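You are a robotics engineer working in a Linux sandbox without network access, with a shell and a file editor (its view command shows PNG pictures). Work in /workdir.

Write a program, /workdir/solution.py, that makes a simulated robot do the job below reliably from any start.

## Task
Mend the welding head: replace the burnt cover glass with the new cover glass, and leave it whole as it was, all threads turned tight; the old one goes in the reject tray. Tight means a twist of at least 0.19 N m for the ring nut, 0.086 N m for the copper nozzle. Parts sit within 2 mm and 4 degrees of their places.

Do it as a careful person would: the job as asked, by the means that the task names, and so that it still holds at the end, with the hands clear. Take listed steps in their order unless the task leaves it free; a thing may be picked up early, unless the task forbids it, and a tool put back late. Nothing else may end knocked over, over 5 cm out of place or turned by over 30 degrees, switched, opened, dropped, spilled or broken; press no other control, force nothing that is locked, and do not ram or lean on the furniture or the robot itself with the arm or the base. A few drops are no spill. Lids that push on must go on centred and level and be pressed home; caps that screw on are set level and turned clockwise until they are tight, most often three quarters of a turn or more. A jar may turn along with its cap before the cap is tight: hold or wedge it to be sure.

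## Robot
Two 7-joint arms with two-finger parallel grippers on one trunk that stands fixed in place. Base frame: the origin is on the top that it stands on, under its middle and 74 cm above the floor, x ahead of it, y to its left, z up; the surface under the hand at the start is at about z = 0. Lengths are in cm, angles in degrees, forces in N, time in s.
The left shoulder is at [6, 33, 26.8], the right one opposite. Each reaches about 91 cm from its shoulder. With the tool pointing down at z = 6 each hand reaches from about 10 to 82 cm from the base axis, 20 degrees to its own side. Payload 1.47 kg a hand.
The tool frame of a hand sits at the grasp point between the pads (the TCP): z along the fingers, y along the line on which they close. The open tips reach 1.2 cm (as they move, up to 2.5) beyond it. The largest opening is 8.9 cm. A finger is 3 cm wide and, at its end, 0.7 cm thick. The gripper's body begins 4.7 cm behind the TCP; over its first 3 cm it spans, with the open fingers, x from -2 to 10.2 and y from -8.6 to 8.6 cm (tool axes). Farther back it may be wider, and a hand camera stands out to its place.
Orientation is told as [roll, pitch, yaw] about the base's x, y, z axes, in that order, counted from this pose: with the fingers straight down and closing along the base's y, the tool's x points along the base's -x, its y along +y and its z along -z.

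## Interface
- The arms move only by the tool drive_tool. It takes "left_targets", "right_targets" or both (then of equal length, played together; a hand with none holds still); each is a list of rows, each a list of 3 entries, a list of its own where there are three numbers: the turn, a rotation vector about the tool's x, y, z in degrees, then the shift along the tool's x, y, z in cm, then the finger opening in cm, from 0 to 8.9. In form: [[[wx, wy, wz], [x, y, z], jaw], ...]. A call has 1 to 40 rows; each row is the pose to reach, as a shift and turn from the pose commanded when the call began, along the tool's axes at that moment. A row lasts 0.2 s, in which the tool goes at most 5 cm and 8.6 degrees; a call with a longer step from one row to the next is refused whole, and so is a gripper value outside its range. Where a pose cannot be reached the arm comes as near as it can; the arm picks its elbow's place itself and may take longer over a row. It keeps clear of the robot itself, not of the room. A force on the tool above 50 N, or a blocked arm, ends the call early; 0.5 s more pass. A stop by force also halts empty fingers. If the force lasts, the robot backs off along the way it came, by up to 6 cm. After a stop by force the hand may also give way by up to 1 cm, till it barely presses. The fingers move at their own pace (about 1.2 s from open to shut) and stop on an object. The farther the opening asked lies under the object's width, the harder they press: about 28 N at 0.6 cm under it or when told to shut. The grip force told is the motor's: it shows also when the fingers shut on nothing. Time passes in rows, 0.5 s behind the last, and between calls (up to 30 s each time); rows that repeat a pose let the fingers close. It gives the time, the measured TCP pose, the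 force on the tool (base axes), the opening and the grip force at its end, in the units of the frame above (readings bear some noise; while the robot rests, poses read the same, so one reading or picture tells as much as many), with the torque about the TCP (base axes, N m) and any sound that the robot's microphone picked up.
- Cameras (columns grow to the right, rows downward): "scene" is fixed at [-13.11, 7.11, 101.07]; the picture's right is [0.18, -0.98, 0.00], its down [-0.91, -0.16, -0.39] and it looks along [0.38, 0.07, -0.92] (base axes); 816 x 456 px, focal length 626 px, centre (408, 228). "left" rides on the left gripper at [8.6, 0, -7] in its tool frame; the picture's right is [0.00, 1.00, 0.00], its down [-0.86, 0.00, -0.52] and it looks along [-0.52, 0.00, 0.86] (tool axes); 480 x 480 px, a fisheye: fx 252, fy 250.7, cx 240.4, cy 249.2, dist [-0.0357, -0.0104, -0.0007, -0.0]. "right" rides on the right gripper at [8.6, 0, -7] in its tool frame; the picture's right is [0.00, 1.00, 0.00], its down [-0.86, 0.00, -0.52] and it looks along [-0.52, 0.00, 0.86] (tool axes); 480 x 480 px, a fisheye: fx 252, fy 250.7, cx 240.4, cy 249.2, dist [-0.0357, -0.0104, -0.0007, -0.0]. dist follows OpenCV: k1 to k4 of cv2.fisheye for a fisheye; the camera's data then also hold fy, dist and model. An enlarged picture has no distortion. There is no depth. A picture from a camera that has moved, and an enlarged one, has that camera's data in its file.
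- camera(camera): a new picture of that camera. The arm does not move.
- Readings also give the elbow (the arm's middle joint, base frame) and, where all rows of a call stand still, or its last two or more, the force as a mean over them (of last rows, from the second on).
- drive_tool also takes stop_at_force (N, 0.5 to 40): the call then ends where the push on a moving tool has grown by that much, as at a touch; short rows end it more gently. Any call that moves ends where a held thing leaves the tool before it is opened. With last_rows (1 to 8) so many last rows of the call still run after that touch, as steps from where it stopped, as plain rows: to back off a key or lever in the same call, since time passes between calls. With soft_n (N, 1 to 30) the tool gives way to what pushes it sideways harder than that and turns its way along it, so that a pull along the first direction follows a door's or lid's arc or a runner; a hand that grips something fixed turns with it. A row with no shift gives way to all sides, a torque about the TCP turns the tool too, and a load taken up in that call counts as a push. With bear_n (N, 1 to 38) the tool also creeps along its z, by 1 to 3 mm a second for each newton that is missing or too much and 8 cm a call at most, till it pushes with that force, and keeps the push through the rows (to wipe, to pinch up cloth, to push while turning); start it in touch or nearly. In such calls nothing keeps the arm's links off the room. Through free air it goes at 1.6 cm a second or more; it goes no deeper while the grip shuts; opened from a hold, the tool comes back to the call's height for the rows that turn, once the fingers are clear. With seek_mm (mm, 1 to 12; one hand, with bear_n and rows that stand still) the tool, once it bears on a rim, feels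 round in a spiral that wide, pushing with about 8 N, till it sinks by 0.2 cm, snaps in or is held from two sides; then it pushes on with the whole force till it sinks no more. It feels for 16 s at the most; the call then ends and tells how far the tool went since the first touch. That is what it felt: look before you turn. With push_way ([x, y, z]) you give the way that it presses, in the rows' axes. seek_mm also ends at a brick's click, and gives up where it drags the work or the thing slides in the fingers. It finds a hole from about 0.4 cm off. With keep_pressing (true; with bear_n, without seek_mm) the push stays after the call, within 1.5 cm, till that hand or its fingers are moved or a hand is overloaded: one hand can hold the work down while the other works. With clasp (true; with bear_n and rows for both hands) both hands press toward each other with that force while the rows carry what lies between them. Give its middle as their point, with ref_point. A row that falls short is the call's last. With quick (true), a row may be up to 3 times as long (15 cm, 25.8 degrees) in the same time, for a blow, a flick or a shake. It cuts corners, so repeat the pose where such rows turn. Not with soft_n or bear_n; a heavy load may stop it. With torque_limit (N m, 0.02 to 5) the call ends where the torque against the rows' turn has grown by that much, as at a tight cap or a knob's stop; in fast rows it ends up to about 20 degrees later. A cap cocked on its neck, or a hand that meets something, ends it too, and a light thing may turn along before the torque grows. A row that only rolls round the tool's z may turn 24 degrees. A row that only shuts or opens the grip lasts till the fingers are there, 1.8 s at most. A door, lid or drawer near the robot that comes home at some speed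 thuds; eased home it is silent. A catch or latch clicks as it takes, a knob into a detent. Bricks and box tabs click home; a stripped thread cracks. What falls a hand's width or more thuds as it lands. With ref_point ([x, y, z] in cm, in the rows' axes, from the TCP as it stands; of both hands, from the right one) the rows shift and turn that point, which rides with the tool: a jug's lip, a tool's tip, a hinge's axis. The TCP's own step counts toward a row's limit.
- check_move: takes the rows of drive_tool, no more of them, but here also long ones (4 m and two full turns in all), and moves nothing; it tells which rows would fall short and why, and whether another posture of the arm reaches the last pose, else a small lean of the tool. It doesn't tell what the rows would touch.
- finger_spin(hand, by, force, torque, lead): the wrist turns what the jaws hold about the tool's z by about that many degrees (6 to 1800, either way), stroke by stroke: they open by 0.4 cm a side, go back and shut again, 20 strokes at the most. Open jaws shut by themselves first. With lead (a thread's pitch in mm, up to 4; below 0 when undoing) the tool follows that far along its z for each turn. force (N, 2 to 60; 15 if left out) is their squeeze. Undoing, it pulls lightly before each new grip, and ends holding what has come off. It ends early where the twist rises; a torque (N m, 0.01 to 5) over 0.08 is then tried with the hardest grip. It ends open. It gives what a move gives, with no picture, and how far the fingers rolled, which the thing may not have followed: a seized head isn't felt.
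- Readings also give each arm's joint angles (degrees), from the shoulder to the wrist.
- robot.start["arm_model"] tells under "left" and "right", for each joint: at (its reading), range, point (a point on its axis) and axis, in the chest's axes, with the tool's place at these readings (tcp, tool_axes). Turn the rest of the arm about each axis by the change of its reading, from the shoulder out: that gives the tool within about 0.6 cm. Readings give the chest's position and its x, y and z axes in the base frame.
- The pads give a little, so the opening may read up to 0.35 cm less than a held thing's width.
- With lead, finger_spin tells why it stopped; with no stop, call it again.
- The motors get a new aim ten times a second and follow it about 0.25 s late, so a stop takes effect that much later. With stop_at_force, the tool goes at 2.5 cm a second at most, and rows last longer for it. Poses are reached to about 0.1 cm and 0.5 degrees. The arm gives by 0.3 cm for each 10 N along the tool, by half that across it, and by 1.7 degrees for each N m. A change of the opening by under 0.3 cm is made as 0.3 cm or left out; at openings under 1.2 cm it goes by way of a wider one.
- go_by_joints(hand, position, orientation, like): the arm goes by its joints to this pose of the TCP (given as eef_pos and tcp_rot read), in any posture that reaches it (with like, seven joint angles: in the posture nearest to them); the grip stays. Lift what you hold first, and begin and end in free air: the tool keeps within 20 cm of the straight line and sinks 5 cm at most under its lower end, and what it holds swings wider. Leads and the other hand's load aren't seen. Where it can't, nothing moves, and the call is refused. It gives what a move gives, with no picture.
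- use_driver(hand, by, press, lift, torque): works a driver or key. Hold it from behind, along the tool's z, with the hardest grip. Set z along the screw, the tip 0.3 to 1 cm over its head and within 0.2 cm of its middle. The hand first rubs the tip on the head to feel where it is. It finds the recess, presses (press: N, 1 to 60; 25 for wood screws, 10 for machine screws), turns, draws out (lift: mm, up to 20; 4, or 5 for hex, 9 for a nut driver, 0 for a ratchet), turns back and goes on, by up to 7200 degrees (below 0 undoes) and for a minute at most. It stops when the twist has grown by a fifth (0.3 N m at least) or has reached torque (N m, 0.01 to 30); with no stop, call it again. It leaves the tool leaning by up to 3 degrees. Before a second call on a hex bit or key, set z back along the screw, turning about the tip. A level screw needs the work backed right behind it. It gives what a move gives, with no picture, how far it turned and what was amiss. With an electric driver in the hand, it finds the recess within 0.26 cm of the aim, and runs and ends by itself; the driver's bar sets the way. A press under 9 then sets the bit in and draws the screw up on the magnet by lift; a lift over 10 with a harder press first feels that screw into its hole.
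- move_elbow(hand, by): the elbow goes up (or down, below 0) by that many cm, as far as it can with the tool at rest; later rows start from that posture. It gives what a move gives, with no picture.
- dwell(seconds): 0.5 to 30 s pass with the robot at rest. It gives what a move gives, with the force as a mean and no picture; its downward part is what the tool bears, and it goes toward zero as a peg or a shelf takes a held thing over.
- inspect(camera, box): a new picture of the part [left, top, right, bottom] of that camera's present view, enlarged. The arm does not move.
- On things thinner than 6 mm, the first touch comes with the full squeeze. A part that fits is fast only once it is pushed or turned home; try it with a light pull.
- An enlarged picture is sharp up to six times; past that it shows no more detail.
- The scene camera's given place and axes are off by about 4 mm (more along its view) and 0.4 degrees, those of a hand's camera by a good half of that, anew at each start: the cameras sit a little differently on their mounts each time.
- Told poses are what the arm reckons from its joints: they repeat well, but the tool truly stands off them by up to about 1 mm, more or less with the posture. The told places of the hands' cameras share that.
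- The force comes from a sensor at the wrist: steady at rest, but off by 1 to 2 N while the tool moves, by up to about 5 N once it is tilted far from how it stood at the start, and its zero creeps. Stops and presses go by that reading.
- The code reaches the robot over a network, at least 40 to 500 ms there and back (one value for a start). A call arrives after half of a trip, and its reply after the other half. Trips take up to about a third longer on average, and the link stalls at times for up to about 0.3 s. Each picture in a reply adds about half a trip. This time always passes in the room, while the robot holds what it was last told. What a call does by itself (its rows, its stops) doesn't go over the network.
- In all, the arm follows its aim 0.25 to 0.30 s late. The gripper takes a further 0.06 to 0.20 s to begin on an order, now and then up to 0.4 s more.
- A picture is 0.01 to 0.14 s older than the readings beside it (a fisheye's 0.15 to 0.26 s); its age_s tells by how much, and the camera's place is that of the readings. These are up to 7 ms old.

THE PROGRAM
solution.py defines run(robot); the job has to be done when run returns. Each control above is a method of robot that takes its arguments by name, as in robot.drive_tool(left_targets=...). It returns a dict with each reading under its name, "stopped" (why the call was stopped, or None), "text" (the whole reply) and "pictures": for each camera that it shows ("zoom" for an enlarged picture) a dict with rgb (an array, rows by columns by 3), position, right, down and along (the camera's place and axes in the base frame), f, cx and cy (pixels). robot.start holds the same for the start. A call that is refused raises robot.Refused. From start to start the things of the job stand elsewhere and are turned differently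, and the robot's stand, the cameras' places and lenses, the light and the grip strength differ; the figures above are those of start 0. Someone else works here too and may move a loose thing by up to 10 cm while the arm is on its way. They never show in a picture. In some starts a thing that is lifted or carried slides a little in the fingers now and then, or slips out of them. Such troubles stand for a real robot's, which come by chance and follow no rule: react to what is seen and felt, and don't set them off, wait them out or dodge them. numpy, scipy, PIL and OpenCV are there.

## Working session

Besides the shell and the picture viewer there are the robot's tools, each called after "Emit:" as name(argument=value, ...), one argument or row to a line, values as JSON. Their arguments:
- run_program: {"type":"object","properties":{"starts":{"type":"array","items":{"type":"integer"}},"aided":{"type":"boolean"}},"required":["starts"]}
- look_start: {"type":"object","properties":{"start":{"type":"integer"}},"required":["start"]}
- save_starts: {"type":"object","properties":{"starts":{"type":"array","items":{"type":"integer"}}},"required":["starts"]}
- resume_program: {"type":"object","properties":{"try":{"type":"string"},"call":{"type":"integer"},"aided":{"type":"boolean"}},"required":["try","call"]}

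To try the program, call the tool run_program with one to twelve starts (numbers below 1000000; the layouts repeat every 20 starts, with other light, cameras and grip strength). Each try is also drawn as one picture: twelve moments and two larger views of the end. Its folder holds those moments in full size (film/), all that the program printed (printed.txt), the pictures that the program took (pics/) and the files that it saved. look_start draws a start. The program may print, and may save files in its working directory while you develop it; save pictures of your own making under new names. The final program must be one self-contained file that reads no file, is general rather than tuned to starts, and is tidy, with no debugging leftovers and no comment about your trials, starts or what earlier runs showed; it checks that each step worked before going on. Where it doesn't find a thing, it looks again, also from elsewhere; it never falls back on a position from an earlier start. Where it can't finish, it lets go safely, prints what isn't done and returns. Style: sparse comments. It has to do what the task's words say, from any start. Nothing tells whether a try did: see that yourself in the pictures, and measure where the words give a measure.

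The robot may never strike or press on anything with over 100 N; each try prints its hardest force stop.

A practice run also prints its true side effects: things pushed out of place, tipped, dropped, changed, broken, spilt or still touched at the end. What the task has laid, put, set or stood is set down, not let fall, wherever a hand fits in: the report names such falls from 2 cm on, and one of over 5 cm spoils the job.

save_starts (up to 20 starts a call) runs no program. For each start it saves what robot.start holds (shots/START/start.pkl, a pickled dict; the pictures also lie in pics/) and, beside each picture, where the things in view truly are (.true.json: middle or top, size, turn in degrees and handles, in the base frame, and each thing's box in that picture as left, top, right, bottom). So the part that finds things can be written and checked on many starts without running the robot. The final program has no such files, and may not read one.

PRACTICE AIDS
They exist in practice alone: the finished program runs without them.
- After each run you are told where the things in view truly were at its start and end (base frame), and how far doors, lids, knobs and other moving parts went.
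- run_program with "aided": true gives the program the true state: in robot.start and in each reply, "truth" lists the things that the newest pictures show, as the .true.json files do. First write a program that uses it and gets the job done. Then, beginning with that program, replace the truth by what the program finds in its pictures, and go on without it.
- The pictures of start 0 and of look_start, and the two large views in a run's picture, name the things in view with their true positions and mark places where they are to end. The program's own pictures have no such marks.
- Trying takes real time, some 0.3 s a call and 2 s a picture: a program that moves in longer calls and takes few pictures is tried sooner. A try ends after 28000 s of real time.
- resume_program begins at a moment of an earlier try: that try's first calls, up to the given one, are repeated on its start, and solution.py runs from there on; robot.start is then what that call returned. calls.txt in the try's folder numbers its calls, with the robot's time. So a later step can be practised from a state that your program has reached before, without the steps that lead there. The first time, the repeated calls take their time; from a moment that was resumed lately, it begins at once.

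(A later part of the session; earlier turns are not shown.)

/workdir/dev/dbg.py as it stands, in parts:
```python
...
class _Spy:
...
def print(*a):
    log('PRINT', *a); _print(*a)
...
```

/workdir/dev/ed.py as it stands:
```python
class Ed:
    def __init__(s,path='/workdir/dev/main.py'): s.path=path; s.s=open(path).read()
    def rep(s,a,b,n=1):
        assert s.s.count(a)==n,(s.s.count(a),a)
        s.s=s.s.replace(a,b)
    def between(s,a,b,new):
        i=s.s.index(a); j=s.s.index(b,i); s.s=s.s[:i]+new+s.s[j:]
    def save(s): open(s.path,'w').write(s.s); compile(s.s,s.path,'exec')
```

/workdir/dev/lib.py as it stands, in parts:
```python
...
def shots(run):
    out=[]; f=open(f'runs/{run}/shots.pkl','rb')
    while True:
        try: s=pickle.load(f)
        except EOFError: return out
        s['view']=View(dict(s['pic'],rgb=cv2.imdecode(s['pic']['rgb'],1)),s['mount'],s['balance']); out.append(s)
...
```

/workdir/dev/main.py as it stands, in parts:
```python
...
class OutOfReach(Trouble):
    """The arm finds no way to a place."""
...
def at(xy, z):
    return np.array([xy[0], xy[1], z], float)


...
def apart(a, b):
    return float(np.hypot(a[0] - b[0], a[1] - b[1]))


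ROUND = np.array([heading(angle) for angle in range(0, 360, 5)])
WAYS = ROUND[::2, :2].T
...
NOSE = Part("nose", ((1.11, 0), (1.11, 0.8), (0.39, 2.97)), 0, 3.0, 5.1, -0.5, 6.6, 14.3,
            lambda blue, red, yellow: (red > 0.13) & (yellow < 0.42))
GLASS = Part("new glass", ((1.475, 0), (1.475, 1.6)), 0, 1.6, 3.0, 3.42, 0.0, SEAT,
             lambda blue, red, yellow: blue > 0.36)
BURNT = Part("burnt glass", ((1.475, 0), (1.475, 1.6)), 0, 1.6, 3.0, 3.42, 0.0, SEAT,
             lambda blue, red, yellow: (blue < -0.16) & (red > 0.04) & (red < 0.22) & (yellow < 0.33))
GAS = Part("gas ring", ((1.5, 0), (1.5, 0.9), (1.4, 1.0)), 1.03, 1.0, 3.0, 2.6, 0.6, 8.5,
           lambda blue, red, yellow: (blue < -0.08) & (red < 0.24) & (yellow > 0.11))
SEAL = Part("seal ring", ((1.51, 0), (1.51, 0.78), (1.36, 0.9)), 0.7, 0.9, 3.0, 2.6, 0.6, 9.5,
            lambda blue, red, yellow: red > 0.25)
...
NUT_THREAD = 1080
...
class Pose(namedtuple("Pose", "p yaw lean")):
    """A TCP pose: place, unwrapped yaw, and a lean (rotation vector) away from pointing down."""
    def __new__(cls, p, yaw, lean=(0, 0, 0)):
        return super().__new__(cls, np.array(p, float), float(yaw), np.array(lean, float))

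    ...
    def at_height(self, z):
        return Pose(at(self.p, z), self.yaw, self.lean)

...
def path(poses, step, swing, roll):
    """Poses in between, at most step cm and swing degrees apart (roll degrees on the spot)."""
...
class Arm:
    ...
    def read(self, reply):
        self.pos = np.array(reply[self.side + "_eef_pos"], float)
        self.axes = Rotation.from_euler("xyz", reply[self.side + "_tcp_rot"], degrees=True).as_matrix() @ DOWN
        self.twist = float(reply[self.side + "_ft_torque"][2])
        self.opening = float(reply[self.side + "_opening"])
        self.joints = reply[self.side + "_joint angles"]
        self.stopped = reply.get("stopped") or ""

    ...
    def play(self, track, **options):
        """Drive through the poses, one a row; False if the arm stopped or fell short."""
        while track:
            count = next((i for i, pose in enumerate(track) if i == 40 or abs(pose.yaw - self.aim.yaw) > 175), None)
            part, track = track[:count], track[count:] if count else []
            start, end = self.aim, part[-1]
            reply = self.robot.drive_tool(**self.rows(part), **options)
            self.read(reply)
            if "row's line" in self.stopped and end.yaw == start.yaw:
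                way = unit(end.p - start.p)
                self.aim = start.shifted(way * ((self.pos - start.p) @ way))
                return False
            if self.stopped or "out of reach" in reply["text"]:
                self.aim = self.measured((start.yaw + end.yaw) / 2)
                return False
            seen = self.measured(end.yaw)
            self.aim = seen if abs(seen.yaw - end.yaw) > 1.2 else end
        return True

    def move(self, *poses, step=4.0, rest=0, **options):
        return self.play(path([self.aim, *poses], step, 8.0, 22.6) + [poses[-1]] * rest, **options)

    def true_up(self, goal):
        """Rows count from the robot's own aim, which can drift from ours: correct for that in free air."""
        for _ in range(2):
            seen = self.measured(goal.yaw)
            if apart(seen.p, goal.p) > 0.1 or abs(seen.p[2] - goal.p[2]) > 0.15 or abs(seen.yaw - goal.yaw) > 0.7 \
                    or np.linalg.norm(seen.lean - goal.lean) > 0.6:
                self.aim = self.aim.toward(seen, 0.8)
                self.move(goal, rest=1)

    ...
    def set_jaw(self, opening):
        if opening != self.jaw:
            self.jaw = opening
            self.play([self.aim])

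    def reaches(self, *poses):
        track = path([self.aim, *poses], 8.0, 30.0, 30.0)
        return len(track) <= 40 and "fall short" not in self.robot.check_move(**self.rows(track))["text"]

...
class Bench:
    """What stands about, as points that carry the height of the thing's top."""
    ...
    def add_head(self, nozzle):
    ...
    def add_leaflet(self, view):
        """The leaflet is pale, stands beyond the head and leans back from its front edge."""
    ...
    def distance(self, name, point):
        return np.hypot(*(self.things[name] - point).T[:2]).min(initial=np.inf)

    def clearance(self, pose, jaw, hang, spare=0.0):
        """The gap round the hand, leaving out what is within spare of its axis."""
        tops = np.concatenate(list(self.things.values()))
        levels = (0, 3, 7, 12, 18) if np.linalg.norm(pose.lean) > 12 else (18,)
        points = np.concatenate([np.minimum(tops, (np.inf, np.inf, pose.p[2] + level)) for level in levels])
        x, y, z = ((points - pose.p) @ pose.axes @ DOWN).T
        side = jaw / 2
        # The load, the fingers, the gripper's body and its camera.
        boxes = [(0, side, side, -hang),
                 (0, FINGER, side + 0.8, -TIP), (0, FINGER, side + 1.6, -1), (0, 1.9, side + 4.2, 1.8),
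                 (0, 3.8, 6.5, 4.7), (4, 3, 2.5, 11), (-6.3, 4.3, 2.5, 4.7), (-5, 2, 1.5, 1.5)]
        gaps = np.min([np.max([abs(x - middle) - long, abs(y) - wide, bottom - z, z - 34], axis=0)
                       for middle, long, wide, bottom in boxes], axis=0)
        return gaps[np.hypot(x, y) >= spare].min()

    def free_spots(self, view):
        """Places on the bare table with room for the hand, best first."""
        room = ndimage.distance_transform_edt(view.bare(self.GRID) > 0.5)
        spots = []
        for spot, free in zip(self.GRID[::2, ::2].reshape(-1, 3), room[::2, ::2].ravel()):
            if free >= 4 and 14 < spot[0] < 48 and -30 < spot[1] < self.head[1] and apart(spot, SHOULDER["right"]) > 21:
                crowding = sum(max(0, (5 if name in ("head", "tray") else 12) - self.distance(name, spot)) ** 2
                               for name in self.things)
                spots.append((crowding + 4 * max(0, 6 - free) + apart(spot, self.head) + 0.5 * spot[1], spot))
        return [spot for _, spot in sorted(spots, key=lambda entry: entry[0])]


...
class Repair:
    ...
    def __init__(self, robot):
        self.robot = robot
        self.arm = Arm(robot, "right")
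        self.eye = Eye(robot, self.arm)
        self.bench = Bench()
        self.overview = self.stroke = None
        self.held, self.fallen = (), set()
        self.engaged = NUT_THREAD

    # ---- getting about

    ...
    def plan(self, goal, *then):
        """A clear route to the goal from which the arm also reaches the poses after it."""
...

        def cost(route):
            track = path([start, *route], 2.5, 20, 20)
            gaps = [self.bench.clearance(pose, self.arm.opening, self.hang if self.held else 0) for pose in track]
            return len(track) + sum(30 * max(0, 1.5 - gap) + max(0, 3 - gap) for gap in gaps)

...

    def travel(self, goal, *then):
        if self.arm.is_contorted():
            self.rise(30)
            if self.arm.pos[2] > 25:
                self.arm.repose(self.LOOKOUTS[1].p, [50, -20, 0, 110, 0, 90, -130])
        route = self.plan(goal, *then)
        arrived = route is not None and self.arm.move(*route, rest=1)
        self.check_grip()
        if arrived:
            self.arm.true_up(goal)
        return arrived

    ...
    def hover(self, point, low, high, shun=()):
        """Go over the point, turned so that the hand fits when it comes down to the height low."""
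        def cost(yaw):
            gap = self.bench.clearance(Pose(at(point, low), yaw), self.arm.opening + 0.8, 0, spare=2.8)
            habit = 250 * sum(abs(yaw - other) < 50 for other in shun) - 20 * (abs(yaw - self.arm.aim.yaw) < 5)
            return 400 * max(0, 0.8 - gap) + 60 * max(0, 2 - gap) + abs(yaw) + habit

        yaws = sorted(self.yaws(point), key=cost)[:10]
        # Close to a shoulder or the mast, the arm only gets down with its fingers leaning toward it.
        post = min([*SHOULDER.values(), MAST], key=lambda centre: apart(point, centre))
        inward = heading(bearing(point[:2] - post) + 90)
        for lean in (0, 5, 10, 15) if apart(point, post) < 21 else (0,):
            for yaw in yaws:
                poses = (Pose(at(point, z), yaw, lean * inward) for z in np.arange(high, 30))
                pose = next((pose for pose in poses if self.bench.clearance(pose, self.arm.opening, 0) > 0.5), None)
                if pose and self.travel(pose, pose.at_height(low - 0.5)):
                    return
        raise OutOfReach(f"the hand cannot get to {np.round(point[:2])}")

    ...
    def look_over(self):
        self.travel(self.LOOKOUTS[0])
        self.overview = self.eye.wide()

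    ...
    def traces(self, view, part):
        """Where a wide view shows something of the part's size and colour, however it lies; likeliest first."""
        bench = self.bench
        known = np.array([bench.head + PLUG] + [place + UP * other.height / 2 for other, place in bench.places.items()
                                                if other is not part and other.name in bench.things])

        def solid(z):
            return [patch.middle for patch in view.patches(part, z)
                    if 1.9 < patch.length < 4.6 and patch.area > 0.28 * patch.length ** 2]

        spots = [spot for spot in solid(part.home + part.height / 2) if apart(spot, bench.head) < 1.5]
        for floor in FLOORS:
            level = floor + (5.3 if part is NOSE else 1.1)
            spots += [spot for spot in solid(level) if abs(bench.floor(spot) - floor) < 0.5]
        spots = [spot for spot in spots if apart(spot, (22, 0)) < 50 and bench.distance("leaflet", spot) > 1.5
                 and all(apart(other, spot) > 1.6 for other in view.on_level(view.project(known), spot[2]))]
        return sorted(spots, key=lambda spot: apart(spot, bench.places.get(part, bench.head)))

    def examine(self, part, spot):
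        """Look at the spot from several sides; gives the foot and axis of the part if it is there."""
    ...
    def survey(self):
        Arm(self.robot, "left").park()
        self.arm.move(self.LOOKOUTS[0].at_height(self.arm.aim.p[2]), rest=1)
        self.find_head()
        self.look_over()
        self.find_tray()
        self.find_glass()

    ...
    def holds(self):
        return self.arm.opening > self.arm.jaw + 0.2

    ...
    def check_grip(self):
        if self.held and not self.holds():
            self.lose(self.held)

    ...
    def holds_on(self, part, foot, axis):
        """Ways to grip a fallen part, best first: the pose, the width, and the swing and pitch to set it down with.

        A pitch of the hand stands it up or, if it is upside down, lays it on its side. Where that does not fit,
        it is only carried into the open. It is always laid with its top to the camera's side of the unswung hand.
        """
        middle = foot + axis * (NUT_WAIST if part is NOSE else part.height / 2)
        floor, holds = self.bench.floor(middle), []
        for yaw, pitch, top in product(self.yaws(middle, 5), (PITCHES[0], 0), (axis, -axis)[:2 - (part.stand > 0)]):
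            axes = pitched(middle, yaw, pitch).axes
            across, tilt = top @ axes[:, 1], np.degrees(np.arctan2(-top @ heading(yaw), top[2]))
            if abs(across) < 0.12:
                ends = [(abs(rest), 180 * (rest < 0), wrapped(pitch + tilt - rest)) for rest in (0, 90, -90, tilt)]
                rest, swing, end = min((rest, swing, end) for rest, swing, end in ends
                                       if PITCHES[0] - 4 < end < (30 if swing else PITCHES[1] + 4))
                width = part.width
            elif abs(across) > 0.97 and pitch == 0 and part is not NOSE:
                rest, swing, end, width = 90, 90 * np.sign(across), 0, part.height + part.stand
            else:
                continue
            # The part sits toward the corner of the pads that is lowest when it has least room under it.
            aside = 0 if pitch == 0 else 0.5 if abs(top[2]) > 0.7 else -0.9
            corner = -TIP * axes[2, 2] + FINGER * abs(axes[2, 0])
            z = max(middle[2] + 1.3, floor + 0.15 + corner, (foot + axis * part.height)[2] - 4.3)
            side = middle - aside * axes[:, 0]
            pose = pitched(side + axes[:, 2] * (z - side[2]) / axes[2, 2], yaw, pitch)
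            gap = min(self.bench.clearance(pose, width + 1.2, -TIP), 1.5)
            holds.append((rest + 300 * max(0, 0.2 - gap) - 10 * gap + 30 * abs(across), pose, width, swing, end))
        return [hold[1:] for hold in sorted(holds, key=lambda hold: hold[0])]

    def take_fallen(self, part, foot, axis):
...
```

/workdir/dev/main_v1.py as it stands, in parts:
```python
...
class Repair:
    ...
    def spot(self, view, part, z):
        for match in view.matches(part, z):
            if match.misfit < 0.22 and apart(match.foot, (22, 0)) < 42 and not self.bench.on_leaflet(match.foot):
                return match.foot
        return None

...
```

```bash
cd /workdir && grep -n "force on the tool\|blocked" runs/055_start14/log.txt | grep -v "changed by as much" | cut -c1-260; awk '/PRINT DROP/{p=1} p' runs/055_start14/log.txt | grep -v "check:" | cut -c1-250 | sed -n 30,95p
```

```text
206:    [131] t=178.4 n=27 p=[48.97, -9.74, 27.33] rpy=[1.3, -0.1, -90.2] F=[-5.4, -0.2, 0.4] T=-0.02 o=3.32 g=0.0 J=[32, 1, -3, 108, -1, 69, -61] stops so far: 1, the hardest at 66 N / stopped in row 24 (right hand): the force on the tool passed its limit at 
207:    [133] t=183.4 n=24 p=[49.63, -13.44, 26.55] rpy=[-0.7, 1.1, -14.7] F=[-1.7, 0.2, -1.1] T=0.0 o=4.2 g=0.0 J=[57, 2, -33, 109, 1, 71, -142] stops so far: 2, the hardest at 66 N / stopped in row 20 (right hand): the force on the tool passed its limit at 5
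208:    [135] t=184.7 n=6 p=[50.02, -13.1, 26.3] rpy=[1.0, -1.5, -16.0] F=[-0.6, 0.2, -0.6] T=0.01 o=4.2 g=0.1 J=[57, 0, -32, 112, 0, 67, -140] stops so far: 3, the hardest at 66 N / stopped in row 2 (right hand): the force on the tool passed its limit at 56 N
209:    [137] t=186.1 n=6 p=[50.51, -12.84, 26.38] rpy=[2.9, -4.4, -19.7] F=[-1.0, -0.6, 0.6] T=0.01 o=4.2 g=0.1 J=[57, -2, -32, 114, -2, 62, -134] stops so far: 4, the hardest at 73 N / stopped in row 2 (right hand): the force on the tool passed its limit at 
211:    [140] t=194.1 n=18 p=[48.39, -9.76, 25.42] rpy=[2.2, 0.7, 90.4] F=[-5.5, -0.1, 1.4] T=0.03 o=4.16 g=0.1 J=[-20, 5, 50, 108, -4, 71, 121] stops so far: 5, the hardest at 73 N / stopped in row 14 (right hand): the force on the tool passed its limit at 50
213:    [143] t=201.6 n=18 p=[50.28, -13.58, 26.16] rpy=[0.3, -1.3, -0.1] F=[-5.4, -0.7, -0.2] T=0.03 o=4.16 g=0.1 J=[95, 1, -72, 111, 1, 67, -157] stops so far: 6, the hardest at 73 N / stopped in row 15 (right hand): the force on the tool passed its limit at
214:    [145] t=203.0 n=11 p=[50.76, -13.08, 26.04] rpy=[1.6, -4.7, -1.4] F=[-5.2, 1.3, 2.6] T=0.23 o=4.16 g=0.1 J=[96, -3, -71, 114, -4, 62, -152] stops so far: 7, the hardest at 73 N / stopped in row 2 (right hand): the force on the tool passed its limit at 
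215:    [147] t=204.3 n=9 p=[50.91, -12.8, 25.99] rpy=[2.6, -5.9, -3.0] F=[-3.5, 1.6, 0.9] T=0.11 o=4.16 g=0.0 J=[96, -5, -70, 115, -6, 60, -148] stops so far: 8, the hardest at 73 N / stopped in row 2 (right hand): the force on the tool passed its limit at 52
216:    [149] t=205.9 n=22 p=[51.84, -10.59, 26.12] rpy=[9.4, -10.8, -16.3] F=[0.1, 0.1, 0.0] T=-0.01 o=4.16 g=0.1 J=[96, -9, -66, 120, -12, 50, -130] stops so far: 9, the hardest at 100 N / stopped in row 4 (right hand): the force on the tool passed its limit
< traces  = ([ 66.35 -11.95   1.5 ], [ 66.35 -11.95   1.5 ], [ 66.56 -12.19   1.5 ], [ 67.55 -12.51   1.1 ], [ 67.55 -12.51   1.1 ])
> examine (seal ring, [ 66.35 -11.95   1.5 ])
> hover ([ 66.35 -11.95   1.5 ], 7.00, 9.00, ())
    [131] t=178.4 n=27 p=[48.97, -9.74, 27.33] rpy=[1.3, -0.1, -90.2] F=[-5.4, -0.2, 0.4] T=-0.02 o=3.32 g=0.0 J=[32, 1, -3, 108, -1, 69, -61] stops so far: 1, the hardest at 66 N / stopped in row 24 (right hand): the force on the tool passed its lim
    [133] t=183.4 n=24 p=[49.63, -13.44, 26.55] rpy=[-0.7, 1.1, -14.7] F=[-1.7, 0.2, -1.1] T=0.0 o=4.2 g=0.0 J=[57, 2, -33, 109, 1, 71, -142] stops so far: 2, the hardest at 66 N / stopped in row 20 (right hand): the force on the tool passed its limi
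    [135] t=184.7 n=6 p=[50.02, -13.1, 26.3] rpy=[1.0, -1.5, -16.0] F=[-0.6, 0.2, -0.6] T=0.01 o=4.2 g=0.1 J=[57, 0, -32, 112, 0, 67, -140] stops so far: 3, the hardest at 66 N / stopped in row 2 (right hand): the force on the tool passed its limit a
    [137] t=186.1 n=6 p=[50.51, -12.84, 26.38] rpy=[2.9, -4.4, -19.7] F=[-1.0, -0.6, 0.6] T=0.01 o=4.2 g=0.1 J=[57, -2, -32, 114, -2, 62, -134] stops so far: 4, the hardest at 73 N / stopped in row 2 (right hand): the force on the tool passed its lim
    [139] t=190.6 n=17 p=[16.79, -6.26, 27.47] rpy=[0.8, -2.1, 173.7] F=[0.0, 0.0, -0.1] T=-0.01 o=4.2 g=0.0 J=[28, -43, 29, 140, 20, 81, 53] stops so far: 4, the hardest at 73 N
    [140] t=194.1 n=18 p=[48.39, -9.76, 25.42] rpy=[2.2, 0.7, 90.4] F=[-5.5, -0.1, 1.4] T=0.03 o=4.16 g=0.1 J=[-20, 5, 50, 108, -4, 71, 121] stops so far: 5, the hardest at 73 N / stopped in row 14 (right hand): the force on the tool passed its limit
    [142] t=198.1 n=14 p=[22.0, -16.06, 26.2] rpy=[-0.8, -0.1, -112.4] F=[0.0, 0.2, 0.1] T=0.0 o=4.16 g=0.1 J=[45, -50, 0, 151, 1, 80, -22] stops so far: 5, the hardest at 73 N
    [143] t=201.6 n=18 p=[50.28, -13.58, 26.16] rpy=[0.3, -1.3, -0.1] F=[-5.4, -0.7, -0.2] T=0.03 o=4.16 g=0.1 J=[95, 1, -72, 111, 1, 67, -157] stops so far: 6, the hardest at 73 N / stopped in row 15 (right hand): the force on the tool passed its li
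    [145] t=203.0 n=11 p=[50.76, -13.08, 26.04] rpy=[1.6, -4.7, -1.4] F=[-5.2, 1.3, 2.6] T=0.23 o=4.16 g=0.1 J=[96, -3, -71, 114, -4, 62, -152] stops so far: 7, the hardest at 73 N / stopped in row 2 (right hand): the force on the tool passed its lim
    [147] t=204.3 n=9 p=[50.91, -12.8, 25.99] rpy=[2.6, -5.9, -3.0] F=[-3.5, 1.6, 0.9] T=0.11 o=4.16 g=0.0 J=[96, -5, -70, 115, -6, 60, -148] stops so far: 8, the hardest at 73 N / stopped in row 2 (right hand): the force on the tool passed its limit
    [149] t=205.9 n=22 p=[51.84, -10.59, 26.12] rpy=[9.4, -10.8, -16.3] F=[0.1, 0.1, 0.0] T=-0.01 o=4.16 g=0.1 J=[96, -9, -66, 120, -12, 50, -130] stops so far: 9, the hardest at 100 N / stopped in row 4 (right hand): the force on the tool passed its
    [151] t=209.2 n=11 p=[25.14, -0.02, 36.91] rpy=[-0.1, 2.2, -0.2] F=[0.1, -0.1, 0.0] T=0.0 o=4.16 g=0.0 J=[101, -22, -33, 111, -10, 88, -110] stops so far: 9, the hardest at 100 N
    [152] t=210.3 n=2 p=[25.07, 0.01, 36.25] rpy=[-0.2, 0.5, 0.3] F=[0.1, -0.1, 0.1] T=0.0 o=4.16 g=0.1 J=[100, -22, -32, 113, -11, 87, -109] stops so far: 9, the hardest at 100 N
    [153] t=211.5 n=2 p=[24.99, -0.06, 36.03] rpy=[0.1, 0.1, -0.2] F=[0.1, -0.1, 0.1] T=0.0 o=4.16 g=0.2 J=[100, -23, -32, 114, -12, 86, -108] stops so far: 9, the hardest at 100 N
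    [154] camera 
> traces (view, seal ring)
< traces  = ()
    [156] t=214.0 n=6 p=[27.94, -16.07, 35.99] rpy=[0.1, 0.1, -0.2] F=[0.0, 0.2, 0.0] T=0.01 o=4.16 g=0.2 J=[90, -49, -30, 127, -22, 97, -114] stops so far: 9, the hardest at 100 N
    [157] camera 
> traces (view, seal ring)
< traces  = ([12.21 19.55  9.95], [12.26 19.39  9.95], [12.26 19.39  9.95], [11.65 22.6   6.8 ], [11.59 22.77  6.8 ], [11.59 22.77  6.8 ], [11.53 22.94  6.8 ], [10.52 28.25  1.5 ])
> examine (seal ring, [12.21 19.55  9.95])
> hover ([12.21 19.55  9.95], 15.45, 17.45, ())
    [159] t=217.8 n=12 p=[12.16, 19.51, 17.48] rpy=[0.1, 0.1, -0.1] F=[-0.1, 0.0, 0.3] T=0.0 o=4.16 g=0.0 J=[108, 16, -27, 108, 8, 58, -102] stops so far: 9, the hardest at 100 N
    [160] inspect 
      standing seal ring ([12.1  19.99  9.5 ])
< examine  = ([12.1  19.99  9.5 ], [0. 0. 1.])
< locate  = ([12.1  19.99  9.5 ], [0. 0. 1.])
< stand_up  = [12.1  19.99  9.5 ]
> hover ([12.1  19.99  9.5 ], 11.10, 16.90, ())
    [162] t=220.0 n=3 p=[12.11, 20.02, 16.94] rpy=[0.0, 0.1, 14.8] F=[-0.1, -0.1, 0.1] T=0.0 o=4.16 g=0.1 J=[106, 17, -24, 107, 8, 58, -117] stops so far: 9, the hardest at 100 N
< close_in  = [12.1  19.99  9.5 ]
> pick ((gas ring, seal ring), [12.1  19.99  8.5 ])
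    [163] t=221.2 n=2 p=[12.01, 20.0, 14.65] rpy=[0.0, 0.1, 14.8] F=[-0.1, -0.1, 0.2] T=-0.01 o=4.16 g=0.0 J=[105, 18, -24, 109, 9, 54, -118] stops so far: 9, the hardest at 100 N
    [164] t=223.3 n=7 p=[12.02, 19.98, 11.17] rpy=[0.0, 0.1, 14.8] F=[-0.2, 0.1, 0.3] T=0.0 o=4.16 g=0.1 J=[104, 21, -22, 111, 10, 50, -118] stops so far: 9, the hardest at 100 N
    [165] t=225.4 n=1 p=[12.02, 19.96, 11.14] rpy=[0.0, 0.1, 14.8] F=[-0.2, 0.1, 0.4] T=0.0 o=2.92 g=15.5 J=[104, 21, -22, 111, 10, 49, -118] stops so far: 9, the hardest at 100 N
    [166] t=227.0 n=4 p=[12.06, 19.99, 16.96] rpy=[0.0, 0.1, 14.7] F=[0.0, 0.1, -0.6] T=0.01 o=2.92 g=16.1 J=[106, 17, -25, 108, 8, 58, -117] stops so far: 9, the hardest at 100 N
        * gas ring [12.0, 20.0, 14.5] tilt 0 yaw -88.0
        * seal ring [12.0, 20.0, 15.5] tilt 0 yaw -89.0
> lay_aside ()
> hover ([ 29. -14.   0.], 3.20, 13)
        * seal ring [12.0, 20.0, 15.4] tilt 0 yaw -89.0
    [168] t=230.4 n=12 p=[28.92, -14.02, 12.95] rpy=[0.1, 0.2, -45.0] F=[0.0, 0.0, -0.5] T=0.0 o=2.92 g=16.0 J=[76, -32, -38, 158, -25, 51, -76] stops so far: 9, the hardest at 100 N
        * gas ring [28.9, -14.0, 10.5] tilt 0 yaw -148.0
        * seal ring [28.9, -14.0, 11.5] tilt 0 yaw -149.0
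> is_bare ([ 29. -14.   0.])
    [169] camera 
< is_bare  = True
> set_down ([ 29.  -14.    0.6])
> touch_down (Pose([ 29.  -14.    3.2],-45), 1.20)
    [170] t=231.9 n=2 p=[28.93, -13.99, 12.96] rpy=[0.1, 0.2, -45.0] F=[0.0, 0.0, -0.5] T=0.0 o=2.92 g=16.1 J=[76, -32, -38, 158, -25, 51, -76] stops so far: 9, the hardest at 100 N
    [171] t=236.1 n=6 p=[28.91, -14.0, 4.48] rpy=[0.1, 0.3, -45.0] F=[0.1, 0.1, -0.4] T=0.01 o=2.92 g=15.9 J=[82, -13, -47, 163, -21, 28, -81] stops so far: 9, the hardest at 100 N
        * gas ring [28.9, -14.0, 2.1] tilt 0 yaw -148.0
        * seal ring [28.9, -14.0, 3.0] tilt 0 yaw -149.0
    [172] t=238.6 n=13 p=[28.96, -13.99, 3.23] rpy=[0.1, 0.3, -45.0] F=[0.2, 0.0, 0.5] T=0.0 o=2.92 g=15.8 J=[84, -9, -49, 164, -17, 24, -84] stops so far: 9, the hardest at 100 N / stopped in row 9 (right hand): the force on the tool changed by as m
        * gas ring [29.0, -14.0, 0.8] tilt 0 yaw -148.0
        * seal ring [29.0, -14.0, 1.8] tilt 0 yaw -149.0
< touch_down  = 0.03
> leave ([ 29.  -14.    0.6], 0.80)
    [173] t=239.9 n=1 p=[28.96, -13.99, 3.22] rpy=[0.1, 0.3, -45.0] F=[0.0, 0.1, 0.1] T=0.01 o=4.16 g=0.1 J=[84, -9, -49, 164, -17, 24, -84] stops so far: 9, the hardest at 100 N
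        * gas ring [29.0, -13.9, 0.8] tilt 0 yaw -148.0
    [174] t=241.3 n=3 p=[28.92, -13.99, 7.08] rpy=[0.1, 0.2, -45.0] F=[-0.1, -0.1, -0.1] T=-0.01 o=4.16 g=0.1 J=[78, -20, -43, 162, -24, 35, -78] stops so far: 9, the hardest at 100 N
> close_in (seal ring)
```

View /workdir/runs/055_start14/film.png

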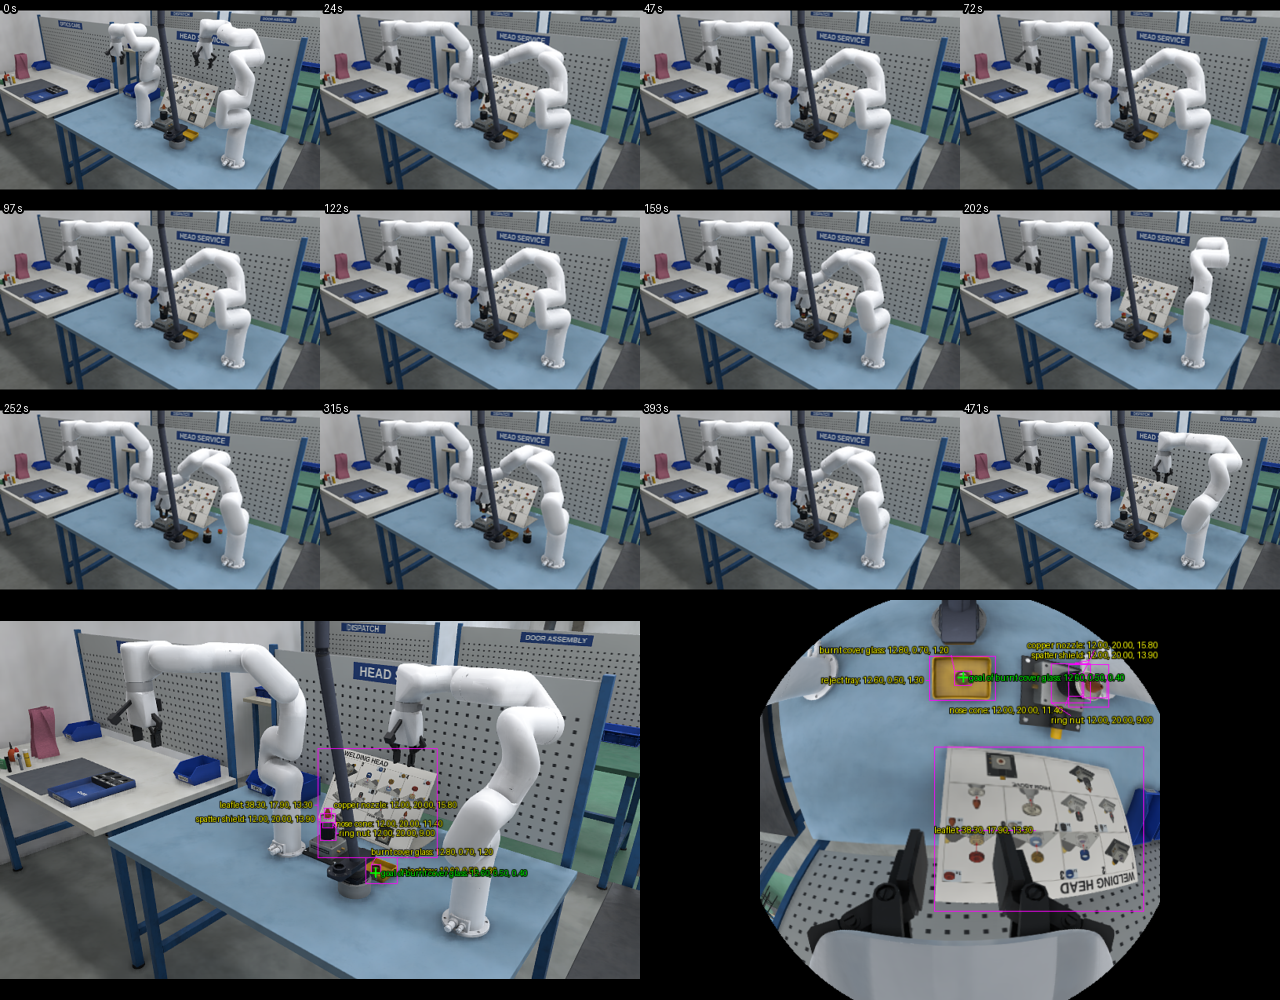

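```bash
cd /workdir && grep -ho "stopped in row.*" runs/05*/log.txt | sed 's/[0-9.]\+/N/g' | sort | uniq -c | sort -rn | head; grep -h "row's line\|changed by as much" runs/*/printed.txt 2>/dev/null | head -3; grep -rh "row's line" runs/00*/printed.txt | head -2 | cut -c1-400; grep -n "self.travel(\|self.plan(" dev/main.py
```

```text
    272 stopped in row N (right hand): the force on the tool changed by as much as was asked; the commanded pose now lies on the row's line, as far along as the tool got
     34 stopped in row N (right hand): the torque grew by the amount asked; the commanded pose is now the measured one
      4 stopped in row N (right hand): the held thing left the tool; the commanded pose is now the measured one
      4 stopped in row N (right hand): the force on the tool passed its limit at N N (the readings are from after the stop); the commanded
      4 stopped in row N (right hand): the force on the tool passed its limit at N N (the readings are from after the stop); the commande
      4 stopped in row N (right hand): it sank and bears again, or is held from two sides; the commanded pose is
      3 stopped in row N (right hand): the force on the tool changed by as much as was asked; the commanded pose now lies on the row's lin
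      2 stopped in row N (right hand): the force on the tool changed by as much as was asked; the commanded pose now lies on the row's li
      2 stopped in row N (right hand): it sank and bears again, or is held from two sides; the commanded pose is n
      2 stopped in row N (right hand): it sank and bears again, or is held from two sides; the commanded pose i
touch          t=15.6 p=[ 27.97 -14.01   1.21] rpy=[-0.1  0.   0.1] F=[0.1 0.  0.4] T=[ 0.02  0.02 -0.01] o=8.87 g=0.1 stop=stopped in row 16 (right hand): the force on the tool changed by as much as was asked; the commanded pose now lies on the row's line, as far along as the tool got
    right joints allow a turn about the tool's z of: [310.0, -30.0] / stopped in row 16 (right hand): the force on the tool changed by as much as was asked; the commanded pose now lies on the row's line, as far along as the tool got
touch          t=23.4 p=[ 28.01 -13.99   1.87] rpy=[-0.1  0.1  0.1] F=[-0.1 -0.5  1.3] T=[ 0.02 -0.01  0.  ] o=6.99 g=0.1 stop=stopped in row 11 (right hand): the force on the tool changed by as much as was asked; the commanded pose now lies on the row's line, as far along as the tool got
touch          t=15.6 p=[ 27.97 -14.01   1.21] rpy=[-0.1  0.   0.1] F=[0.1 0.  0.4] T=[ 0.02  0.02 -0.01] o=8.87 g=0.1 stop=stopped in row 16 (right hand): the force on the tool changed by as much as was asked; the commanded pose now lies on the row's line, as far along as the tool got
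    right joints allow a turn about the tool's z of: [310.0, -30.0] / stopped in row 16 (right hand): the force on the tool changed by as much as was asked; the commanded pose now lies on the row's line, as far along as the tool got
584:        route = self.plan(goal, *then)
611:                if pose and self.travel(pose, pose.at_height(low - 0.5)):
630:            if self.travel(lookout):
634:        self.travel(self.LOOKOUTS[0])
756:            if self.travel(Pose(at(head + (0.5, -2.5, 0), height), yaw)):
781:            route = self.plan(self.nut_pose(middle, 21.5), self.nut_pose(middle))
800:        if not self.travel(self.nut_pose(self.stroke[1], z), self.nut_pose(self.stroke[1])):
1053:            if self.travel(high, pose):
1077:                    and self.travel(Pose(at(spot, 14), swung), goal.at_height(14), goal.at_height(2.3), *turns):
```

```bash
cd /workdir && python3 - <<'EOF'
exec(open('dev/ed.py').read()); e=Ed()
e.rep('''            if "row's line" in self.stopped and end.yaw == start.yaw:
''','''            if "row's line" in self.stopped and end.yaw == start.yaw and apart(start.p, end.p) < 0.5:
''')
e.rep('''    def true_up(self, goal):
''','''    def retrace(self, *poses):
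        """Go back the way through these poses, from where the hand has stopped on it."""
        track = [poses[0], *path(poses, 4.0, 8.0, 22.6)]
        here = np.argmin([np.linalg.norm(pose.p - self.pos) + abs(pose.yaw - self.aim.yaw) / 10 for pose in track])
        self.move(*track[:max(1, here)][::-1])

    def true_up(self, goal):
''')
e.rep('''    def clearance(self, pose, jaw, hang, spare=0.0):
''','''    def hides(self, spot, eye):
        """Whether the leaflet or the wall stands between the eye and the spot."""
        gaps = np.linspace(eye, spot, 60)[:, None] - np.concatenate([self.things["leaflet"], self.things["wall"]])
        return ((np.hypot(gaps[..., 0], gaps[..., 1]) < 1.7) & (gaps[..., 2] < 1)).any()

    def clearance(self, pose, jaw, hang, spare=0.0):
''')
e.rep('''apart(spot, (22, 0)) < 50 and bench.distance("leaflet", spot) > 1.5
''','''apart(spot, (22, 0)) < 50 and not bench.hides(spot, view.eye)
''')
e.between('''
        def cost(route):
            track = path([start, *route], 2.5, 20, 20)''','''    def travel(self, goal, *then):''','''        rated = []
        for route in routes:
            gaps = [self.bench.clearance(pose, self.arm.opening, self.hang if self.held else 0)
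                    for pose in (start, *path([start, *route], 2.5, 20, 20))]
            # The hand may start among things, but must not run into any.
            if not any(before > -1 >= after for before, after in zip(gaps, gaps[1:])):
                rated.append((sum(1 + 30 * max(0, 1.5 - gap) + max(0, 3 - gap) for gap in gaps), route))
        return next((route for route in best_first(rated)[:4] if self.arm.reaches(*route, *then)), None)

''')
e.rep('''        route = self.plan(goal, *then)
        arrived = route is not None and self.arm.move(*route, rest=1)
        self.check_grip()
        if arrived:
            self.arm.true_up(goal)
''','''        start, route = self.arm.aim, self.plan(goal, *then)
        # A search may lead over unknown ground, so the hand then feels its way.
        care = {"stop_at_force": 12} if self.bumps or self.fallen and not self.held else {}
        arrived = route is not None and self.arm.move(*route, rest=1, **care)
        self.check_grip()
        if arrived:
            self.arm.true_up(goal)
        elif route and self.arm.stopped:
            self.bumps += 1
            self.arm.retrace(start, *route)
''')
e.rep('''        self.engaged = NUT_THREAD

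    # ---- getting about''','''        self.engaged, self.bumps = NUT_THREAD, 0

    # ---- getting about''')
e.between('''        for lean in (0, 5, 10, 15) if apart(point, post) < 21 else (0,):''','''        raise OutOfReach(f"the hand cannot get to''','''        bumps = self.bumps
        for lean, yaw in product((0, 5, 10, 15) if apart(point, post) < 21 else (0,), yaws):
            poses = (Pose(at(point, z), yaw, lean * inward) for z in np.arange(high, 30))
            pose = next((pose for pose in poses if self.bench.clearance(pose, self.arm.opening, 0) > 0.5), None)
            if pose and self.bumps < bumps + 2 and self.travel(pose, pose.at_height(low - 0.5)):
                return
''')
e.rep('''ROUND = np.array([heading''','''def best_first(rated):
    return [entry for _, entry in sorted(rated, key=lambda pair: pair[0])]


ROUND = np.array([heading''')
e.rep('''        return [spot for _, spot in sorted(spots, key=lambda entry: entry[0])]
''','''        return best_first(spots)
''')
e.rep('''            holds.append((rest + 300 * max(0, 0.2 - gap) - 10 * gap + 30 * abs(across), pose, width, swing, end))
        return [hold[1:] for hold in sorted(holds, key=lambda hold: hold[0])]
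''','''            holds.append((rest + 300 * max(0, 0.2 - gap) - 10 * gap + 30 * abs(across), (pose, width, swing, end)))
        return best_first(holds)
''')
e.save()
EOF
grep -n "def plan" -A 72 dev/main.py; grep -n "leaflet" dev/main.py
```

```text
574:    def plan(self, goal, *then):
575-        """A clear route to the goal from which the arm also reaches the poses after it."""
576-        start = self.arm.aim
577-        rise, drop = (pose.at_height(max(self.bench.skyline() + self.hang + 1.8, pose.p[2])) for pose in (start, goal))
578-        if apart(start.p, MAST) < 12:
579-            # The mast leans over its foot.
580-            rise = rise.shifted(3 * unit(at(start.p[:2] - MAST, 0)))
581-        routes = [[goal]]
582-        if apart(start.p, goal.p) > 2 or abs(start.yaw - goal.yaw) > 5:
583-            hubs = [at(hub, max(rise.p[2], drop.p[2])) for hub in self.HUBS]
584-            routes = [[rise, drop, goal]]
585-            routes += [[rise, Pose(hub, start.yaw), Pose(hub, goal.yaw), drop, goal] for hub in hubs]
586-        rated = []
587-        for route in routes:
588-            gaps = [self.bench.clearance(pose, self.arm.opening, self.hang if self.held else 0)
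589-                    for pose in (start, *path([start, *route], 2.5, 20, 20))]
590-            # The hand may start among things, but must not run into any.
591-            if not any(before > -1 >= after for before, after in zip(gaps, gaps[1:])):
592-                rated.append((sum(1 + 30 * max(0, 1.5 - gap) + max(0, 3 - gap) for gap in gaps), route))
593-        return next((route for route in best_first(rated)[:4] if self.arm.reaches(*route, *then)), None)
594-
595-    def travel(self, goal, *then):
596-        if self.arm.is_contorted():
597-            self.rise(30)
598-            if self.arm.pos[2] > 25:
599-                self.arm.repose(self.LOOKOUTS[1].p, [50, -20, 0, 110, 0, 90, -130])
600-        start, route = self.arm.aim, self.plan(goal, *then)
601-        # A search may lead over unknown ground, so the hand then feels its way.
602-        care = {"stop_at_force": 12} if self.bumps or self.fallen and not self.held else {}
603-        arrived = route is not None and self.arm.move(*route, rest=1, **care)
604-        self.check_grip()
605-        if arrived:
606-            self.arm.true_up(goal)
607-        elif route and self.arm.stopped:
608-            self.bumps += 1
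609-            self.arm.retrace(start, *route)
610-        return arrived
611-
612-    def yaws(self, point, step=15):
613-        """The yaws that the wrist allows over the point."""
614-        outward = bearing(point[:2] - SHOULDER["right"])
615-        return [yaw for yaw in range(-300, 120, step) if outward - 350 < yaw < outward - 10]
616-
617-    def hover(self, point, low, high, shun=()):
618-        """Go over the point, turned so that the hand fits when it comes down to the height low."""
619-        def cost(yaw):
620-            gap = self.bench.clearance(Pose(at(point, low), yaw), self.arm.opening + 0.8, 0, spare=2.8)
621-            habit = 250 * sum(abs(yaw - other) < 50 for other in shun) - 20 * (abs(yaw - self.arm.aim.yaw) < 5)
622-            return 400 * max(0, 0.8 - gap) + 60 * max(0, 2 - gap) + abs(yaw) + habit
623-
624-        yaws = sorted(self.yaws(point), key=cost)[:10]
625-        # Close to a shoulder or the mast, the arm only gets down with its fingers leaning toward it.
626-        post = min([*SHOULDER.values(), MAST], key=lambda centre: apart(point, centre))
627-        inward = heading(bearing(point[:2] - post) + 90)
628-        bumps = self.bumps
629-        for lean, yaw in product((0, 5, 10, 15) if apart(point, post) < 21 else (0,), yaws):
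630-            poses = (Pose(at(point, z), yaw, lean * inward) for z in np.arange(high, 30))
631-            pose = next((pose for pose in poses if self.bench.clearance(pose, self.arm.opening, 0) > 0.5), None)
632-            if pose and self.bumps < bumps + 2 and self.travel(pose, pose.at_height(low - 0.5)):
633-                return
634-        raise OutOfReach(f"the hand cannot get to {np.round(point[:2])}")
635-
636-    def over(self, point, z):
637-        """The hand as it is turned now, with its pads over the point."""
638-        aim = self.arm.aim
639-        return Pose(at(point - 2.2 * aim.axes[:, 2], z), aim.yaw, aim.lean)
640-
641-    def rise(self, z):
642-        self.arm.move(self.arm.aim.at_height(max(z, self.arm.aim.p[2])), step=2.5, rest=1)
643-        self.arm.raise_elbow()
644-
645-    # ---- finding things
646-
475:    def add_leaflet(self, view):
476:        """The leaflet is pale, stands beyond the head and leans back from its front edge."""
483:        self.things["leaflet"] = points[points[:, 2] > 0]
520:        """Whether the leaflet or the wall stands between the eye and the spot."""
521:        gaps = np.linspace(eye, spot, 60)[:, None] - np.concatenate([self.things["leaflet"], self.things["wall"]])
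763:            # The leaflet beyond the head has pictures of the nozzle.
768:                self.bench.add_leaflet(view)
```

```bash
cd /workdir && cat > dev/x13.py <<'EOF'

# practice only: search behind a wall that the map does not show, then behind one that it shows
def run(robot):
    job = Repair(_Spy(robot)); job.survey(); b = job.bench
    job.arm.set_jaw(4.2); job.fallen.add(SEAL)
    for known in (True, False):
        if not known: b.things['wall'] = b.things['wall'] + (100, 0, 0)
        for y in (-12, -25):
            try: job.examine(SEAL, np.array([b.head[0] + 54, y, 1.5]))
            except OutOfReach as e: print(known, e, 'bumps', job.bumps, job.arm.pos)
    job.look_over(); print('t', _STATE['clock'], job.arm.pos)
EOF
cat dev/main.py dev/dbg.py dev/x13.py > solution.py; python3 -m py_compile solution.py; rm -rf __pycache__
```

```text
(no output)
```

Emit:
run_program(
  starts=[14,18],
  aided=true,
)

```text
start 14: the program ran to its end; ended at 90 s after 35 calls; force stops 0; side effects: none; picture: runs/056_start14/film.png
truly, at the start (base frame, cm): new cover glass middle [4.6, 10.3, 0.8], turned 76.0 degrees; nose cone middle [12.0, 20.0, 11.4], turned -90.0 degrees; spatter shield middle [12.0, 20.0, 13.9], turned -90.0 degrees; ring nut middle [12.0, 20.0, 9.0], turned -90.0 degrees; copper nozzle middle [12.0, 20.0, 15.8], turned -90.0 degrees; reject tray top [12.6, 0.5, 0.4], turned -90.0 degrees; leaflet middle [38.3, 17.9, 13.3], turned -94.0 degrees; bench bin middle [43.0, 78.0, 4.3], turned -93.0 degrees; bench bin middle [43.0, 62.0, 4.3], turned -90.0 degrees
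truly, at the end (base frame, cm): new cover glass middle [4.6, 10.3, 0.8], turned 76.0 degrees; nose cone middle [12.0, 20.0, 11.4], turned -90.0 degrees; spatter shield middle [12.0, 20.0, 13.9], turned -90.0 degrees; ring nut middle [12.0, 20.0, 9.0], turned -90.0 degrees; copper nozzle middle [12.0, 20.0, 15.8], turned -90.0 degrees; reject tray top [12.6, 0.5, 0.4], turned -90.0 degrees; leaflet middle [38.3, 17.9, 13.3], turned -94.0 degrees; reject tray middle [12.6, 0.5, 1.3], turned -90.0 degrees
True the hand cannot get to [ 66. -12.] bumps 0 [ 2.499e+01 -1.000e-02  3.594e+01]
True the hand cannot get to [ 66. -25.] bumps 0 [ 2.499e+01 -1.000e-02  3.594e+01]
False the hand cannot get to [ 66. -12.] bumps 2 [25.06  0.09 36.45]
False the hand cannot get to [ 66. -25.] bumps 4 [2.503e+01 2.000e-02 3.636e+01]
t 89.5 [2.494e+01 3.000e-02 3.605e+01]

start 18: the program ran to its end; ended at 102 s after 35 calls; force stops 0; side effects: none; picture: runs/056_start18/film.png
truly, at the start (base frame, cm): new cover glass middle [3.5, -7.9, 0.8], turned -82.0 degrees; nose cone middle [17.0, 20.0, 11.4], turned -90.0 degrees; spatter shield middle [17.0, 20.0, 13.9], turned -90.0 degrees; ring nut middle [17.0, 20.0, 9.0], turned -90.0 degrees; copper nozzle middle [17.0, 20.0, 15.8], turned -90.0 degrees; reject tray top [27.8, -10.0, 0.4], turned -79.0 degrees; leaflet middle [41.2, 27.2, 13.3], turned -80.0 degrees; bench bin middle [48.0, 62.0, 4.3], turned -90.0 degrees; reject tray middle [27.8, -10.0, 1.3], turned -79.0 degrees
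truly, at the end (base frame, cm): new cover glass middle [3.5, -7.9, 0.8], turned -82.0 degrees; nose cone middle [17.0, 20.0, 11.4], turned -90.0 degrees; spatter shield middle [17.0, 20.0, 13.9], turned -90.0 degrees; ring nut middle [17.0, 20.0, 9.0], turned -90.0 degrees; copper nozzle middle [17.0, 20.0, 15.8], turned -90.0 degrees; reject tray top [27.8, -10.0, 0.4], turned -79.0 degrees; reject tray middle [27.8, -10.0, 1.3], turned -79.0 degrees; leaflet middle [41.2, 27.2, 13.3], turned -80.0 degrees
True the hand cannot get to [ 71. -12.] bumps 0 [24.96  0.   36.02]
True the hand cannot get to [ 71. -25.] bumps 0 [24.96  0.   36.02]
False the hand cannot get to [ 71. -12.] bumps 2 [25.1   0.15 36.47]
False the hand cannot get to [ 71. -25.] bumps 4 [25.15 -0.08 36.58]
t 101.3 [ 2.506e+01 -2.000e-02  3.612e+01]
```

```bash
cd /workdir && grep -A30 "PRINT True.*-25" runs/056_start14/log.txt | cut -c1-200 | head -16; cat > dev/t23.py <<'EOF'
# old and new traces on stored wide views: are true parts lost, are false traces gone?
exec(open('/workdir/dev/lib.py').read())
tot=lost=false_old=false_new=0
for r in sorted(glob.glob('runs/05[2-5]*')):
    S=shots(r[5:]); W=[s for s in S if s['kind']=='wide']
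    b=Bench(); head=np.array(W[0]['truth']['copper nozzle'][0]); b.add_head(at(head,NOSE.home)); b.add_leaflet(W[0]['view'])
    job=Repair.__new__(Repair); job.bench=b; b.places={}
    hides=b.hides
    for s in W[1::3]:
        for part,name in ((SEAL,'seal ring'),(GAS,'gas ring'),(GLASS,'new cover glass'),(BURNT,'burnt cover glass')):
            b.hides=lambda spot,eye: b.distance('leaflet',spot)<=1.5
            old=job.traces(s['view'],part); new=[p for p in old if not hides(p,s['view'].eye)]
            t=s['truth'].get(name)
            if t and any(apart(p,t[0])<1.5 for p in old):
                tot+=1; lost+=not any(apart(p,t[0])<1.5 for p in new)
            false_old+=sum(p[0]>head[0]+36 for p in old); false_new+=sum(p[0]>head[0]+36 for p in new)
print(tot,lost,false_old,false_new)
EOF
python3 dev/t23.py
```

```text
PRINT True the hand cannot get to [ 66. -25.] bumps 0 [ 2.499e+01 -1.000e-02  3.594e+01]
> examine (seal ring, [ 66.09 -12.     1.5 ])
> hover ([ 66.09 -12.     1.5 ], 7.00, 9.00, ())
    [21] t=35.7 n=17 p=[48.62, -9.3, 31.71] rpy=[0.5, 0.3, -90.2] F=[-4.1, -1.0, 0.4] T=-0.1 o=4.08 g=0.1 J=[14, 1, 15, 101, 0, 77, -60] stopped in row 12 (right hand): the force on the tool changed b
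    [22] t=38.9 n=12 p=[24.97, 0.04, 36.15] rpy=[-0.4, 0.4, 0.1] F=[0.3, 0.2, -0.2] T=0.0 o=4.16 g=0.2 J=[43, -19, 14, 113, 5, 86, -124] 
    [24] t=52.3 n=14 p=[49.94, -9.38, 31.25] rpy=[0.0, -0.4, -14.7] F=[-2.1, -0.4, 0.5] T=-0.06 o=4.16 g=0.0 J=[29, 4, -1, 99, 0, 77, -137] stopped in row 10 (right hand): the force on the tool change
    [25] t=54.9 n=9 p=[25.06, 0.09, 36.45] rpy=[-0.1, 0.8, 0.0] F=[-0.1, 0.2, -0.1] T=0.0 o=4.16 g=0.1 J=[42, -18, 14, 113, 5, 86, -125] 
PRINT False the hand cannot get to [ 66. -12.] bumps 2 [25.06  0.09 36.45]
> examine (seal ring, [ 66.09 -25.     1.5 ])
> hover ([ 66.09 -25.     1.5 ], 7.00, 9.00, ())
    [27] t=67.7 n=22 p=[48.65, -14.34, 31.51] rpy=[-0.1, -0.4, -104.6] F=[-3.7, -0.1, 0.1] T=-0.05 o=4.12 g=0.0 J=[19, -2, 4, 105, 0, 78, -52] stopped in row 14 (right hand): the force on the tool cha
    [28] t=71.3 n=14 p=[24.78, -0.5, 36.35] rpy=[0.2, 0.6, 1.2] F=[-0.1, 0.1, -0.1] T=0.01 o=4.16 g=0.0 J=[42, -20, 14, 114, 5, 86, -126] 
    [30] t=84.6 n=14 p=[49.88, -15.21, 31.72] rpy=[0.1, 0.0, -17.5] F=[-1.9, 0.2, -0.1] T=0.0 o=4.16 g=0.1 J=[27, -1, -5, 104, 0, 78, -140] stopped in row 9 (right hand): the force on the tool changed
    [31] t=87.0 n=8 p=[25.03, 0.02, 36.36] rpy=[-0.1, 0.7, 0.1] F=[0.1, 0.1, -0.2] T=0.01 o=4.16 g=0.1 J=[42, -19, 14, 113, 5, 86, -125] 
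PRINT False the hand cannot get to [ 66. -25.] bumps 4 [2.503e+01 2.000e-02 3.636e+01]
> look_over ()
254 0 53 1
```

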